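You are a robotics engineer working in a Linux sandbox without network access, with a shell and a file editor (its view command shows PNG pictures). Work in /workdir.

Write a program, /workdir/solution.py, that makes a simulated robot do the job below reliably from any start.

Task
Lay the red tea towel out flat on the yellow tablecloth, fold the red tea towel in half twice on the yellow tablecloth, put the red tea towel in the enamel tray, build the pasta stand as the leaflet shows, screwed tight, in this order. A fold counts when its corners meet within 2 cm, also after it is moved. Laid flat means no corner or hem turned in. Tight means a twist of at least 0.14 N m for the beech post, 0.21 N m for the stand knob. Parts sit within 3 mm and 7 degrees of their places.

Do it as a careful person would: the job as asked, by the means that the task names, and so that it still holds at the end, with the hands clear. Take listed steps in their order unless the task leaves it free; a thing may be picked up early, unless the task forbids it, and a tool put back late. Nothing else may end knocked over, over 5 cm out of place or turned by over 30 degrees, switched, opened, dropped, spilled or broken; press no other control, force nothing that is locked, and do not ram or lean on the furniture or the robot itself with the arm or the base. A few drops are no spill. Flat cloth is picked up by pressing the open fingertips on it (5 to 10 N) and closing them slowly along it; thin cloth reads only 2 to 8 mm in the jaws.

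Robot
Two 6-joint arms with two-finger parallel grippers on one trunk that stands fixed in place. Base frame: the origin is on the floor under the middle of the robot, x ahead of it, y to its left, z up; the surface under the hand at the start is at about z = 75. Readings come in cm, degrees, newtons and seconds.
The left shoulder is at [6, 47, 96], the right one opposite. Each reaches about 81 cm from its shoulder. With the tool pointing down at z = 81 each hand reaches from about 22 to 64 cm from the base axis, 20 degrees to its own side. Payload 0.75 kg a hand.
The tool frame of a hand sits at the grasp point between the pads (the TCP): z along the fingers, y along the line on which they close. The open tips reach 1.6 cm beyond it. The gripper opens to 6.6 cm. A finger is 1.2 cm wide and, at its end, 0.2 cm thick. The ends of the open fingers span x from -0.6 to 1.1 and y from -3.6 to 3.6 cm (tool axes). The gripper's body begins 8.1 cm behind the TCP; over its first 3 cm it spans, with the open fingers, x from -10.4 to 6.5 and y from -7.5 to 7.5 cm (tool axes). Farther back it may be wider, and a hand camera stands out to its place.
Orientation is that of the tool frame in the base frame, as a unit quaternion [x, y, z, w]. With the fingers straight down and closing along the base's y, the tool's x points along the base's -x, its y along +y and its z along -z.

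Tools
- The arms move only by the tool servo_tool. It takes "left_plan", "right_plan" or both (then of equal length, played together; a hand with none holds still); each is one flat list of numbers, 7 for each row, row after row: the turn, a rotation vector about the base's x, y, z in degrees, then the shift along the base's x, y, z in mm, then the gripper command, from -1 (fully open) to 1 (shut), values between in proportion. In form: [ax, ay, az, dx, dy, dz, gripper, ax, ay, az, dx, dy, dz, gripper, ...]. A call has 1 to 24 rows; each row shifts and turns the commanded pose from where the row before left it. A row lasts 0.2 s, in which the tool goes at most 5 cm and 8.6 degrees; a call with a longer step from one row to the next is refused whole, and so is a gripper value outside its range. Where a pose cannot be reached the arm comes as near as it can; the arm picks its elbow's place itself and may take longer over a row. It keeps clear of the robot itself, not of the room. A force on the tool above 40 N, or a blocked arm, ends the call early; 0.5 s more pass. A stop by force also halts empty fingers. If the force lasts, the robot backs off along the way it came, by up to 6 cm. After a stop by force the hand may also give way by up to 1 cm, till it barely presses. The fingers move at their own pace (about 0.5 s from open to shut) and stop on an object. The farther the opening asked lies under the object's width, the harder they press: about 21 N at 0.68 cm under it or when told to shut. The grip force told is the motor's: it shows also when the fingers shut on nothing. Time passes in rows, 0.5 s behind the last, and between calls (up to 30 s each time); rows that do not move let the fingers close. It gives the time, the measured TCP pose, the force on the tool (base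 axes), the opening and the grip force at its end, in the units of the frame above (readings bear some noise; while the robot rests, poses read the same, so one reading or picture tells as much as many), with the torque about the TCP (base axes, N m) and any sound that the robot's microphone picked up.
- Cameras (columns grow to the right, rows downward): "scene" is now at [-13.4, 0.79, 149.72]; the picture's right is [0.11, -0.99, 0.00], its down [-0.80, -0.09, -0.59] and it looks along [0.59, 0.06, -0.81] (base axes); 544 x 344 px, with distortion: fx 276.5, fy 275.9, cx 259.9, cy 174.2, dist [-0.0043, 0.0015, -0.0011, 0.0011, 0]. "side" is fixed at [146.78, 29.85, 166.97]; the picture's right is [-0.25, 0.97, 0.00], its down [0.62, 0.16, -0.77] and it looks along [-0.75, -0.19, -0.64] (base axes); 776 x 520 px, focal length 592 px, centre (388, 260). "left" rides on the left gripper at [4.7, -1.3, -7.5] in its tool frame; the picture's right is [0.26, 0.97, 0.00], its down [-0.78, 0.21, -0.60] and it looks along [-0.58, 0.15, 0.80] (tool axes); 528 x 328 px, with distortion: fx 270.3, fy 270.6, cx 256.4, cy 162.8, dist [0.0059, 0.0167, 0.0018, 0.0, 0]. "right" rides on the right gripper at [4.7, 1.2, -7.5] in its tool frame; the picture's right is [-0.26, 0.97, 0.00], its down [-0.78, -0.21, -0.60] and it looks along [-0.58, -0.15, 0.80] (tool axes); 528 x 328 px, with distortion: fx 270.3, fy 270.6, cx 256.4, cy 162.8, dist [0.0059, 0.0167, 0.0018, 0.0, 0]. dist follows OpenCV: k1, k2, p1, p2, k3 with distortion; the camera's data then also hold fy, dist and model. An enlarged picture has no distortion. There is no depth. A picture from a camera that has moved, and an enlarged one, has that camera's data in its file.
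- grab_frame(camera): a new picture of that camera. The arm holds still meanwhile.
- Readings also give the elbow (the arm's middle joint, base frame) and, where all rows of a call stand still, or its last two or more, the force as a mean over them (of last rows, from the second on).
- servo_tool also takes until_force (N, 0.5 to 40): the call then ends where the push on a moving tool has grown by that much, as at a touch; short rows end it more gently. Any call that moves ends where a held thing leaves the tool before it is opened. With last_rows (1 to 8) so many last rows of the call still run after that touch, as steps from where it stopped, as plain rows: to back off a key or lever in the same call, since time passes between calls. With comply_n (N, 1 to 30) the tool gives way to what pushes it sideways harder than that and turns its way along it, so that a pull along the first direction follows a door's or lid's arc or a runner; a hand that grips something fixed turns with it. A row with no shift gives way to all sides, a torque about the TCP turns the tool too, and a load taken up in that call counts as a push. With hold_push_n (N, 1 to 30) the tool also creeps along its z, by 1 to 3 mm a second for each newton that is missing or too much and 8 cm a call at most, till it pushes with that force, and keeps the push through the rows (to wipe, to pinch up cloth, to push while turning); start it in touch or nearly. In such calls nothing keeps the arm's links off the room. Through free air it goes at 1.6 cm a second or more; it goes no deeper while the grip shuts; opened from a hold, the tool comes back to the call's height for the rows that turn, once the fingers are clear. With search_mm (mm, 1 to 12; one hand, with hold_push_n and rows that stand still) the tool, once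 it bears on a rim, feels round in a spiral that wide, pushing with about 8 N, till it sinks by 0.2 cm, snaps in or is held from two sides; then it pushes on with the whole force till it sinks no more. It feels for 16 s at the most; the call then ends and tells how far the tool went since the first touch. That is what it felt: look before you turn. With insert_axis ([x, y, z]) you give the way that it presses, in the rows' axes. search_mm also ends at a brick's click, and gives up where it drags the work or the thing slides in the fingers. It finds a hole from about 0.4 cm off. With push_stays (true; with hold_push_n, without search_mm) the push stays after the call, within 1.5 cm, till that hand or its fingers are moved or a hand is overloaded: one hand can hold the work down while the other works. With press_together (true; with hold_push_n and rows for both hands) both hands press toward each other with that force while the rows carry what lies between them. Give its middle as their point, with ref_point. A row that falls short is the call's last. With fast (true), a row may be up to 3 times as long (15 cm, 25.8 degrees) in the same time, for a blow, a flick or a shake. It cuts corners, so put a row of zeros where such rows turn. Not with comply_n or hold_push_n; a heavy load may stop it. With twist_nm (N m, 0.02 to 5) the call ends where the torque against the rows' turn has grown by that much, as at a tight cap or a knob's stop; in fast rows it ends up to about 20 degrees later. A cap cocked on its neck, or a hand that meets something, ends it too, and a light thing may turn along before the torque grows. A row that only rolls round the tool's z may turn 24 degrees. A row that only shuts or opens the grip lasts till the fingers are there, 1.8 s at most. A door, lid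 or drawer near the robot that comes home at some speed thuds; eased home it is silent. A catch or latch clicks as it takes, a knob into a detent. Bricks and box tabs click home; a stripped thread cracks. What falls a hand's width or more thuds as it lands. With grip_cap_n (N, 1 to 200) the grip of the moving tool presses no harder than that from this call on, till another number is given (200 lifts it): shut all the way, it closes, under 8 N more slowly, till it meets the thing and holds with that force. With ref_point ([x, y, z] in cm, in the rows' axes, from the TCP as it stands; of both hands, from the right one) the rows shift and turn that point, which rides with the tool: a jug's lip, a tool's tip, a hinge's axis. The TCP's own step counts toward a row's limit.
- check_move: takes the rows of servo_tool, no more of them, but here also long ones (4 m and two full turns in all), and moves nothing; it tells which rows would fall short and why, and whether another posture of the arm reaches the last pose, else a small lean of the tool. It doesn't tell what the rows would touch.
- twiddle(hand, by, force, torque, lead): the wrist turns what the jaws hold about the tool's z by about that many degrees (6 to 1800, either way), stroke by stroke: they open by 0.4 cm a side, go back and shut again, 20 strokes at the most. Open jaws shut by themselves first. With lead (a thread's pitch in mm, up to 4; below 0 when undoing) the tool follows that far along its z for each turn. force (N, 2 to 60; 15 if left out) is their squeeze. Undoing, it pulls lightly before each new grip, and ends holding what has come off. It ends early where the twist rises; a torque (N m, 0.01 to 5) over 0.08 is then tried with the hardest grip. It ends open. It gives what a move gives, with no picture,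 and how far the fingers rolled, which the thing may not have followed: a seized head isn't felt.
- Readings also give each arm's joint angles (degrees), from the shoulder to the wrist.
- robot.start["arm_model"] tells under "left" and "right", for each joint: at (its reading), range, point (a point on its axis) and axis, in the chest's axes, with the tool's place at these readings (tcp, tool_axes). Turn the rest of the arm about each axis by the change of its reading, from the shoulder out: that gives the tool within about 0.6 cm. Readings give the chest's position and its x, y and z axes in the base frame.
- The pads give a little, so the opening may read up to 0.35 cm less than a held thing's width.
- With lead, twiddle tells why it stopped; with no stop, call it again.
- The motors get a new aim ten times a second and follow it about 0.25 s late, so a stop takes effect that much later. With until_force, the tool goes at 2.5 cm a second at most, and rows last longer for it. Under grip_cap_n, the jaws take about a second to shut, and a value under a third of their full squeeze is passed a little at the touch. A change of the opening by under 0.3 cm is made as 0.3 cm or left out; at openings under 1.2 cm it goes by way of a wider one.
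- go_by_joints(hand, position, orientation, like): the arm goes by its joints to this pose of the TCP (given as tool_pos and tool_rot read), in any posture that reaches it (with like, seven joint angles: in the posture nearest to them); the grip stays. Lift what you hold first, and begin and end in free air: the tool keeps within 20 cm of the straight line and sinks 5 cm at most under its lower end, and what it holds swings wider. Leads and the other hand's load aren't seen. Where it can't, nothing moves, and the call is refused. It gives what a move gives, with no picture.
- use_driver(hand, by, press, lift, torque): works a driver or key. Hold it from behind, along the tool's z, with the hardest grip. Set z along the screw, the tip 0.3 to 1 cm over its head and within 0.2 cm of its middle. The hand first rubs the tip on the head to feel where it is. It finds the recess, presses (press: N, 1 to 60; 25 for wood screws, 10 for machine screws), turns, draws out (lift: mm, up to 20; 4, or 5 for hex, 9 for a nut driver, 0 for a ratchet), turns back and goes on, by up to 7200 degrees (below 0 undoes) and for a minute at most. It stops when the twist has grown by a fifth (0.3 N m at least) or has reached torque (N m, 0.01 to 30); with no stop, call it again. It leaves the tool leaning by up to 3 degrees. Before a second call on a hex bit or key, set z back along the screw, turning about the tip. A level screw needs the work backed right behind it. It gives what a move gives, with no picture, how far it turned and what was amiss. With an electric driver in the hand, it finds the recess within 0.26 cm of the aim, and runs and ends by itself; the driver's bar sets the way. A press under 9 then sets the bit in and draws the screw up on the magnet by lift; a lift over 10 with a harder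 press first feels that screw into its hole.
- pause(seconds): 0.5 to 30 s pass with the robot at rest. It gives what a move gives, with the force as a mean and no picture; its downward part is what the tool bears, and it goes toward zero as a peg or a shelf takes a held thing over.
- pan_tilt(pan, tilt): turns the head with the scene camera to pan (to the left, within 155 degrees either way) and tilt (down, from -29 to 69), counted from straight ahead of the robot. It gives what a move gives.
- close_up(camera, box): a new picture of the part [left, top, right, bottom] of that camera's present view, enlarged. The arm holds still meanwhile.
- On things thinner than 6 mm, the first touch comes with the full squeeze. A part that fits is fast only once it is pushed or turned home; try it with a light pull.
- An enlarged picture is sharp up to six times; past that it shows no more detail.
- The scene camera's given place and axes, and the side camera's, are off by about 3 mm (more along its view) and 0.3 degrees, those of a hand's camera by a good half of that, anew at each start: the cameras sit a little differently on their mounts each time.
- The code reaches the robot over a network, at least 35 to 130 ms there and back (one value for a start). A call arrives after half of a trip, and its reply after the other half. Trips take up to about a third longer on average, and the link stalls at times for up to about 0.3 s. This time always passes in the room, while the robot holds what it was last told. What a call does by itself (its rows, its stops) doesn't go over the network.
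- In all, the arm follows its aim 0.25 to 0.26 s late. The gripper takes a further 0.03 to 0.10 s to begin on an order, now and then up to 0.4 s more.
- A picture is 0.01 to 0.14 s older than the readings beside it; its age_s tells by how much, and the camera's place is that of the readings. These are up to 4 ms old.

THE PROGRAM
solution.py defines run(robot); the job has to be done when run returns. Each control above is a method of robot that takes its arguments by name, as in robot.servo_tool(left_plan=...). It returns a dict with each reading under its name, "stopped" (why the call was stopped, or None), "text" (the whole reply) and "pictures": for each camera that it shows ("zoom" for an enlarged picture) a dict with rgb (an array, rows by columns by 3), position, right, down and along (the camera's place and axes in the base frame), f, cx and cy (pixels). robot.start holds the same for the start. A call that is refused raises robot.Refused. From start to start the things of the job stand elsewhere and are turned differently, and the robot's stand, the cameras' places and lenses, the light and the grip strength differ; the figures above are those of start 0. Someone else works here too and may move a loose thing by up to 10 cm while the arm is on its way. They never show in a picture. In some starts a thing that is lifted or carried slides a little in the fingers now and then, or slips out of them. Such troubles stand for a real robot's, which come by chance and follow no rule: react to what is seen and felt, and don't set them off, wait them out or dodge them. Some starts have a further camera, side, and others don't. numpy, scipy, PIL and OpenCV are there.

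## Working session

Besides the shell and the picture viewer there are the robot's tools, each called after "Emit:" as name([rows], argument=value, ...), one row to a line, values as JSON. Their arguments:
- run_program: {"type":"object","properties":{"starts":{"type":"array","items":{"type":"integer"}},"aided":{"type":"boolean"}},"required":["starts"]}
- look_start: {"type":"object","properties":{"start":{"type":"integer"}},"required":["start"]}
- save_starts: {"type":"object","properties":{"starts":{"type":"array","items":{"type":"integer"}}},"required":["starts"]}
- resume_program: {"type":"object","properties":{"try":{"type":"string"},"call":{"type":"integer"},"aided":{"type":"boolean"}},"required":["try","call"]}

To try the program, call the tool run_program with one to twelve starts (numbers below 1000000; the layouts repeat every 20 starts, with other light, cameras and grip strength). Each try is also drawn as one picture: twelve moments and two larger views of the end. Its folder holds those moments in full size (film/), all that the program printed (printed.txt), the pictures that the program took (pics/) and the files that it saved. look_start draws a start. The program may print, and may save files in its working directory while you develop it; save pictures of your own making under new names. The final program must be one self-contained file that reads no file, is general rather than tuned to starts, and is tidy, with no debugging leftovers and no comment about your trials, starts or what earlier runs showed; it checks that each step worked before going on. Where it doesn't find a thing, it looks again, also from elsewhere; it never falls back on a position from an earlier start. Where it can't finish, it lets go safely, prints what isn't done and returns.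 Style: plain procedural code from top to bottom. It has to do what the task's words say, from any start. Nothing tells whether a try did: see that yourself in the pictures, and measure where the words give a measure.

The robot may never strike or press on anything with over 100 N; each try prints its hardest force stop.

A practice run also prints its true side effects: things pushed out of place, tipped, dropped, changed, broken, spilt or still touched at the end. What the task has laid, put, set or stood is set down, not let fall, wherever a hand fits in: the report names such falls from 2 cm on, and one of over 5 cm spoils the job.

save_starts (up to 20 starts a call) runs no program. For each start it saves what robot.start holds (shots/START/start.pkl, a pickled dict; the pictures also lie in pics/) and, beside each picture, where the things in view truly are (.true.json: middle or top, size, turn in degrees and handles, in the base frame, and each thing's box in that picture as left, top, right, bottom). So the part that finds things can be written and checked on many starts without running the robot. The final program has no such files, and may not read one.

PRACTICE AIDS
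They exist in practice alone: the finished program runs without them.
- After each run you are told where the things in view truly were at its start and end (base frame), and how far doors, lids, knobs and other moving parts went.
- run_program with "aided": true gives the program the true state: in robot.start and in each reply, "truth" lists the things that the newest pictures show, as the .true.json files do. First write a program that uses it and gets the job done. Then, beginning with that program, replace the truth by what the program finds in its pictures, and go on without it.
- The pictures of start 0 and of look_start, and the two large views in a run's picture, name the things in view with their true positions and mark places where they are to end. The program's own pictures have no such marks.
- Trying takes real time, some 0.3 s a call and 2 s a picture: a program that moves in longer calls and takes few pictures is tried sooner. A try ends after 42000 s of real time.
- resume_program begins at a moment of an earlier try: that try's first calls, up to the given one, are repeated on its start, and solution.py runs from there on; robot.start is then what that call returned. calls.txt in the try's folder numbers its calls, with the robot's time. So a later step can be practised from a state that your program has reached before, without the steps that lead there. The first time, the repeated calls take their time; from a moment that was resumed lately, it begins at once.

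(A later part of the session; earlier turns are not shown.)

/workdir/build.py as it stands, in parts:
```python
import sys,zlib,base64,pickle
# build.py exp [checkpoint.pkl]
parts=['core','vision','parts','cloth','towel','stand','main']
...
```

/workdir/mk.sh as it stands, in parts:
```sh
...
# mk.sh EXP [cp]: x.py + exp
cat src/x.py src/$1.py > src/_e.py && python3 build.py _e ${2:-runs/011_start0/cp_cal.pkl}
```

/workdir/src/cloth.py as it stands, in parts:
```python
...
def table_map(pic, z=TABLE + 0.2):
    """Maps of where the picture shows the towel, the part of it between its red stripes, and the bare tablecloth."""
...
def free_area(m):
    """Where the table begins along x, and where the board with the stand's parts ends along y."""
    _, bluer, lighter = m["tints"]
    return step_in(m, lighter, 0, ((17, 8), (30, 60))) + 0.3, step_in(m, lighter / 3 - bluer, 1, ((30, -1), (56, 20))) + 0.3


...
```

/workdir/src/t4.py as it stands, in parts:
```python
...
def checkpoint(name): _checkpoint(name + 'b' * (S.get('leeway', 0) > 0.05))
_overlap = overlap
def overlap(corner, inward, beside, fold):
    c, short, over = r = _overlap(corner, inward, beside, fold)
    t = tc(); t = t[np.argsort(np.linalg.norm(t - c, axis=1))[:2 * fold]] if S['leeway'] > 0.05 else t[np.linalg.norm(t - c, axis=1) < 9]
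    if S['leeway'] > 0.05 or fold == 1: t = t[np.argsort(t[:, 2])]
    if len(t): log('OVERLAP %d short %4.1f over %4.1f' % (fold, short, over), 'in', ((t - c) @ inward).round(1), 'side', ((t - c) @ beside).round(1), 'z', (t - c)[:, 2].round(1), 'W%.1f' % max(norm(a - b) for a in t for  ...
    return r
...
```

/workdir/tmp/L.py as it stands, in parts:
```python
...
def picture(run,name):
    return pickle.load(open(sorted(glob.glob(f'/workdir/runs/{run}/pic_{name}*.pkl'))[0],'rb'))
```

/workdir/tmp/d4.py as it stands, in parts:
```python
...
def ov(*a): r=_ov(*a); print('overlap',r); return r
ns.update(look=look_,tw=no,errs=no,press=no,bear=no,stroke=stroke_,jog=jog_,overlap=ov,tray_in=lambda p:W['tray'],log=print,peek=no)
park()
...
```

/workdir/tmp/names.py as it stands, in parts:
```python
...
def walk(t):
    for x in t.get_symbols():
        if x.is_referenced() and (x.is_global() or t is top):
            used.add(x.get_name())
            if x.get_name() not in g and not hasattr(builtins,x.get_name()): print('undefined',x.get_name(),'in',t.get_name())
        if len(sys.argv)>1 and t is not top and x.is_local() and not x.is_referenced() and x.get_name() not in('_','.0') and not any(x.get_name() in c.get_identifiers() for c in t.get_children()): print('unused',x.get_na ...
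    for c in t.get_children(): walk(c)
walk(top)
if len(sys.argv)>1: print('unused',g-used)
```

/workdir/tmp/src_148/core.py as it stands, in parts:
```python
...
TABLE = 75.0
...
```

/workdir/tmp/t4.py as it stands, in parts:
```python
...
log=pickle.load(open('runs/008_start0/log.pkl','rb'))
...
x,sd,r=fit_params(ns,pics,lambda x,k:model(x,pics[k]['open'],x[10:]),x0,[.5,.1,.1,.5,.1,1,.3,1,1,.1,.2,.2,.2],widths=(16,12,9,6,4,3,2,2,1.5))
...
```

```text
truly, at the start (base frame, cm): red tea towel middle [46.5, 27.3, 76.0], its own corners [[29.7, 34.5, 75.1], [28.4, 21.3, 75.1], [63.8, 21.8, 75.1], [61.5, 36.3, 75.1]], 51% lying open; yellow tablecloth top [58.6, 16.1, 75.0], turned -90.0 degrees; towel tray top [39.6, 48.6, 75.4], turned -75.0 degrees; marble foot middle [50.1, 3.1, 77.6], turned -90.0 degrees; walnut hub middle [34.6, 5.1, 77.0], turned -90.0 degrees; brass washer middle [49.1, -12.9, 76.9], turned -90.0 degrees; drying rod middle [36.1, -2.4, 77.1], turned -90.0 degrees; drying rod middle [36.1, -6.2, 77.1], turned -90.0 degrees; drying rod middle [36.1, -10.0, 77.1], turned -90.0 degrees; drying rod middle [36.1, -13.8, 77.1], turned -90.0 degrees; drying rod middle [36.1, -17.6, 77.1], turned -90.0 degrees; drying rod middle [36.1, -21.4, 77.1], turned -90.0 degrees; drying rod middle [36.1, -25.3, 77.1], turned -90.0 degrees; drying rod middle [36.1, -29.0, 77.1], turned -90.0 degrees; beech post middle [55.6, -17.8, 77.7], turned 0.0 degrees; stand knob middle [49.1, -20.9, 77.4], turned -90.0 degrees
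truly, at the end (base frame, cm): red tea towel middle [46.5, 27.3, 76.0], its own corners [[29.7, 34.5, 75.1], [28.4, 21.3, 75.1], [63.8, 21.8, 75.1], [61.5, 36.3, 75.1]], 51% lying open; yellow tablecloth top [58.6, 16.1, 75.0], turned -90.0 degrees; towel tray top [39.6, 48.6, 75.4], turned -75.0 degrees; marble foot middle [50.1, 3.1, 77.6], turned -90.0 degrees; walnut hub middle [34.6, 5.1, 77.0], turned -90.0 degrees; brass washer middle [49.1, -12.9, 76.9], turned -90.0 degrees; drying rod middle [36.1, -2.4, 77.1], turned -90.0 degrees; drying rod middle [36.1, -6.2, 77.1], turned -90.0 degrees; drying rod middle [36.1, -10.0, 77.1], turned -90.0 degrees; drying rod middle [36.1, -13.8, 77.1], turned -90.0 degrees; drying rod middle [36.1, -17.6, 77.1], turned -90.0 degrees; drying rod middle [36.1, -21.4, 77.1], turned -90.0 degrees; drying rod middle [36.1, -25.3, 77.1], turned -90.0 degrees; drying rod middle [36.1, -29.0, 77.1], turned -90.0 degrees; beech post middle [55.6, -17.8, 77.7], turned 0.0 degrees; stand knob middle [49.1, -20.9, 77.4], turned -90.0 degrees
Traceback (most recent call last):
  File "solution.py", line 2604, in run
    step()
    ~~~~^^
  File "solution.py", line 2579, in get_ready
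    survey()
    ~~~~~~^^
  File "solution.py", line 989, in survey
    for k, found in enumerate(search(views, kind, 8 if kind == "rod" else 1)):
                              ~~~~~~^^^^^^^^^^^^^^^^^^^^^^^^^^^^^^^^^^^^^^^^
  File "solution.py", line 893, in search
    hopes = sorted((c for pic in pics for c in candidates(pic, kind, count + len(taken) + 4)), key=lambda c: -c[2])
  File "solution.py", line 893, in <genexpr>
    hopes = sorted((c for pic in pics for c in candidates(pic, kind, count + len(taken) + 4)), key=lambda c: -c[2])
                                               ~~~~~~~~~~^^^^^^^^^^^^^^^^^^^^^^^^^^^^^^^^^^^
  File "solution.py", line 854, in candidates
    if len(found) < count and not any(overlap(kind, (p, R), f) for f in found) and right_colour(pic, kind, p, R):
                                  ~~~^^^^^^^^^^^^^^^^^^^^^^^^^^^^^^^^^^^^^^^^^
  File "solution.py", line 854, in <genexpr>
    if len(found) < count and not any(overlap(kind, (p, R), f) for f in found) and right_colour(pic, kind, p, R):
                                      ~~~~~~~^^^^^^^^^^^^^^^^^
TypeError: overlap() missing 1 required positional argument: 'fold'

start 161: the program crashed; ended at 6 s after 5 calls; force stops 0; side effects: none; picture: runs/150_start161/film.png
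truly, at the start (base frame, cm): red tea towel middle [44.4, 25.1, 75.9], its own corners [[26.8, 29.2, 75.1], [27.8, 15.8, 75.1], [62.3, 22.8, 75.1], [57.6, 36.5, 75.1]], 52% lying open; yellow tablecloth top [58.6, 16.1, 75.0], turned -90.0 degrees; towel tray top [38.9, 52.2, 75.4], turned -88.0 degrees; marble foot middle [50.1, 3.1, 77.6], turned -90.0 degrees; walnut hub middle [34.6, 5.1, 77.0], turned -90.0 degrees; brass washer middle [49.1, -12.9, 76.9], turned -90.0 degrees; drying rod middle [36.1, -2.4, 77.1], turned -90.0 degrees; drying rod middle [36.1, -6.2, 77.1], turned -90.0 degrees; drying rod middle [36.1, -10.0, 77.1], turned -90.0 degrees; drying rod middle [36.1, -13.8, 77.1], turned -90.0 degrees; drying rod middle [36.1, -17.6, 77.1], turned -90.0 degrees; drying rod middle [36.1, -21.4, 77.1], turned -90.0 degrees; drying rod middle [36.1, -25.2, 77.1], turned -90.0 degrees; drying rod middle [36.1, -29.0, 77.1], turned -90.0 degrees; beech post middle [55.6, -17.8, 77.7], turned 0.0 degrees; stand knob middle [49.1, -20.9, 77.4], turned -90.0 degrees
truly, at the end (base frame, cm): red tea towel middle [44.4, 25.1, 75.9], its own corners [[26.8, 29.2, 75.1], [27.8, 15.8, 75.1], [62.3, 22.8, 75.1], [57.6, 36.5, 75.1]], 52% lying open; yellow tablecloth top [58.6, 16.1, 75.0], turned -90.0 degrees; towel tray top [38.9, 52.2, 75.4], turned -88.0 degrees; marble foot middle [50.1, 3.1, 77.6], turned -90.0 degrees; walnut hub middle [34.6, 5.1, 77.0], turned -90.0 degrees; brass washer middle [49.1, -12.9, 76.9], turned -90.0 degrees; drying rod middle [36.1, -2.4, 77.1], turned -90.0 degrees; drying rod middle [36.1, -6.2, 77.1], turned -90.0 degrees; drying rod middle [36.1, -10.0, 77.1], turned -90.0 degrees; drying rod middle [36.1,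 -13.8, 77.1], turned -90.0 degrees; drying rod middle [36.1, -17.6, 77.1], turned -90.0 degrees; drying rod middle [36.1, -21.4, 77.1], turned -90.0 degrees; drying rod middle [36.1, -25.2, 77.1], turned -90.0 degrees; drying rod middle [36.1, -29.0, 77.1], turned -90.0 degrees; beech post middle [55.6, -17.8, 77.7], turned 0.0 degrees; stand knob middle [49.1, -20.9, 77.4], turned -90.0 degrees
Traceback (most recent call last):
  File "solution.py", line 2604, in run
    step()
    ~~~~^^
  File "solution.py", line 2579, in get_ready
    survey()
    ~~~~~~^^
  File "solution.py", line 989, in survey
    for k, found in enumerate(search(views, kind, 8 if kind == "rod" else 1)):
                              ~~~~~~^^^^^^^^^^^^^^^^^^^^^^^^^^^^^^^^^^^^^^^^
  File "solution.py", line 893, in search
    hopes = sorted((c for pic in pics for c in candidates(pic, kind, count + len(taken) + 4)), key=lambda c: -c[2])
  File "solution.py", line 893, in <genexpr>
    hopes = sorted((c for pic in pics for c in candidates(pic, kind, count + len(taken) + 4)), key=lambda c: -c[2])
                                               ~~~~~~~~~~^^^^^^^^^^^^^^^^^^^^^^^^^^^^^^^^^^^
  File "solution.py", line 854, in candidates
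    if len(found) < count and not any(overlap(kind, (p, R), f) for f in found) and right_colour(pic, kind, p, R):
                                  ~~~^^^^^^^^^^^^^^^^^^^^^^^^^^^^^^^^^^^^^^^^^
  File "solution.py", line 854, in <genexpr>
    if len(found) < count and not any(overlap(kind, (p, R), f) for f in found) and right_colour(pic, kind, p, R):
                                      ~~~~~~~^^^^^^^^^^^^^^^^^
TypeError: overlap() missing 1 required positional argument: 'fold'

start 162: the program crashed; ended at 5 s after 5 calls; force stops 0; side effects: none; picture: runs/150_start162/film.png
truly, at the start (base frame, cm): red tea towel middle [39.4, 23.3, 76.2], its own corners [[22.1, 29.7, 75.1], [22.0, 16.5, 75.1], [56.8, 18.7, 75.1], [54.0, 33.0, 75.1]], 48% lying open; yellow tablecloth top [58.6, 16.1, 75.0], turned -90.0 degrees; towel tray top [41.1, 51.1, 75.4], turned -90.0 degrees; marble foot middle [50.1, 3.1, 77.6], turned -90.0 degrees; walnut hub middle [34.6, 5.1, 77.0], turned -90.0 degrees; brass washer middle [49.1, -12.9, 76.9], turned -90.0 degrees; drying rod middle [36.1, -2.4, 77.1], turned -90.0 degrees; drying rod middle [36.1, -6.2, 77.1], turned -90.0 degrees; drying rod middle [36.1, -10.0, 77.1], turned -90.0 degrees; drying rod middle [36.1, -13.8, 77.1], turned -90.0 degrees; drying rod middle [36.1, -17.6, 77.1], turned -90.0 degrees; drying rod middle [36.1, -21.4, 77.1], turned -90.0 degrees; drying rod middle [36.1, -25.2, 77.1], turned -90.0 degrees; drying rod middle [36.1, -29.0, 77.1], turned -90.0 degrees; beech post middle [55.6, -17.8, 77.7], turned 0.0 degrees; stand knob middle [49.1, -20.9, 77.4], turned -90.0 degrees
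truly, at the end (base frame, cm): red tea towel middle [39.4, 23.3, 76.2], its own corners [[22.1, 29.7, 75.1], [22.0, 16.5, 75.1], [56.8, 18.7, 75.1], [54.0, 33.0, 75.1]], 48% lying open; yellow tablecloth top [58.6, 16.1, 75.0], turned -90.0 degrees; towel tray top [41.1, 51.1, 75.4], turned -90.0 degrees; marble foot middle [50.1, 3.1, 77.6], turned -90.0 degrees; walnut hub middle [34.6, 5.1, 77.0], turned -90.0 degrees; brass washer middle [49.1, -12.9, 76.9], turned -90.0 degrees; drying rod middle [36.1, -2.4, 77.1], turned -90.0 degrees; drying rod middle [36.1, -6.2, 77.1], turned -90.0 degrees; drying rod middle [36.1, -10.0, 77.1], turned -90.0 degrees; drying rod middle [36.1, -13.8, 77.1], turned -90.0 degrees; drying rod middle [36.1, -17.6, 77.1], turned -90.0 degrees; drying rod middle [36.1, -21.4, 77.1], turned -90.0 degrees; drying rod middle [36.1, -25.2, 77.1], turned -90.0 degrees; drying rod middle [36.1, -29.0, 77.1], turned -90.0 degrees; beech post middle [55.6, -17.8, 77.7], turned 0.0 degrees; stand knob middle [49.1, -20.9, 77.4], turned -90.0 degrees
Traceback (most recent call last):
  File "solution.py", line 2604, in run
    step()
    ~~~~^^
  File "solution.py", line 2579, in get_ready
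    survey()
    ~~~~~~^^
  File "solution.py", line 989, in survey
    for k, found in enumerate(search(views, kind, 8 if kind == "rod" else 1)):
                              ~~~~~~^^^^^^^^^^^^^^^^^^^^^^^^^^^^^^^^^^^^^^^^
  File "solution.py", line 893, in search
    hopes = sorted((c for pic in pics for c in candidates(pic, kind, count + len(taken) + 4)), key=lambda c: -c[2])
  File "solution.py", line 893, in <genexpr>
    hopes = sorted((c for pic in pics for c in candidates(pic, kind, count + len(taken) + 4)), key=lambda c: -c[2])
                                               ~~~~~~~~~~^^^^^^^^^^^^^^^^^^^^^^^^^^^^^^^^^^^
  File "solution.py", line 854, in candidates
    if len(found) < count and not any(overlap(kind, (p, R), f) for f in found) and right_colour(pic, kind, p, R):
                                  ~~~^^^^^^^^^^^^^^^^^^^^^^^^^^^^^^^^^^^^^^^^^
  File "solution.py", line 854, in <genexpr>
    if len(found) < count and not any(overlap(kind, (p, R), f) for f in found) and right_colour(pic, kind, p, R):
                                      ~~~~~~~^^^^^^^^^^^^^^^^^
TypeError: overlap() missing 1 required positional argument: 'fold'
```

```bash
cd /workdir && sed -i 's/\boverlap(/see_layers(/g' src/towel.py && sed -i 's/_overlap/_see_layers/g; s/= overlap/= see_layers/; s/def overlap/def see_layers/' src/t4.py && sed -i "s/_overlap/_see_layers/; s/overlap=ov/see_layers=ov/" tmp/d4.py && python3 - <<'E'
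s=open('build.py').read()
s=s.replace("if len(sys.argv)>1:","""import ast,collections
names=[n for b in ast.parse(s).body for n in ([b.name] if hasattr(b,'name') else [x.id for t in b.targets for x in ast.walk(t) if isinstance(x,ast.Name)] if isinstance(b,ast.Assign) else [])]
dup=[n for n,c in collections.Counter(names).items() if c>1]; assert not dup,dup
if len(sys.argv)>1:""",1)
open('build.py','w').write(s)
open('src/x.py','a').write('''_run = run
def run(robot):
    try: _run(robot)
    except Exception as e: log('CRASH', traceback.format_exc() if 'time limit' not in str(e) else e); print('CRASH', str(e)[:80])
''')
E
./mk.sh t4 && python3 tmp/d4.py 0 0 | tail -2; python3 tmp/names.py | grep undefined; grep -n '"red"\|m\["rgb"\]\|towel\["pic"\]' src/{towel,stand,parts,cloth,main}.py; python3 tmp/d1.py 2>&1 | tail -3 | cut -c1-200; cd tmp; python3 - <<'E'
from L import *
for r in ('148_start120','148_start126'):
    print(free_area(table_map(picture(r,'0048'),TABLE)) if glob.glob(f'/workdir/runs/{r}/pic_0048*') else None, [l for l in open(f'/workdir/runs/{r}/log.txt') if '] edge ' in l][0])
E
```

```text
call 52
True True
[np.float64(-1.0419643746086886), np.float64(-0.018147317091908064)]
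undefined back in top
undefined p in top
undefined R in top
travel right 14 maxstep 6.0 lo [-18. -18.  55.   0.  87.  -3.] hi [ 54.  29. 111.   0.  96.  54.] [ 30.7 -54.9 103.4]
CRASH 'pictures'
{'left': array([-17.74, -18.21, 110.86,   0.  ,  87.4 ,  -2.79]), 'right': array([-17.75, -18.2 , 110.86,   0.  ,  87.38,  -2.78])}
(np.float64(22.1), np.float64(12.3)) [95#48 121] edge 22.1 12.3

(np.float64(22.5), np.float64(6.9)) [92#48 118] edge 22.5 6.9
```

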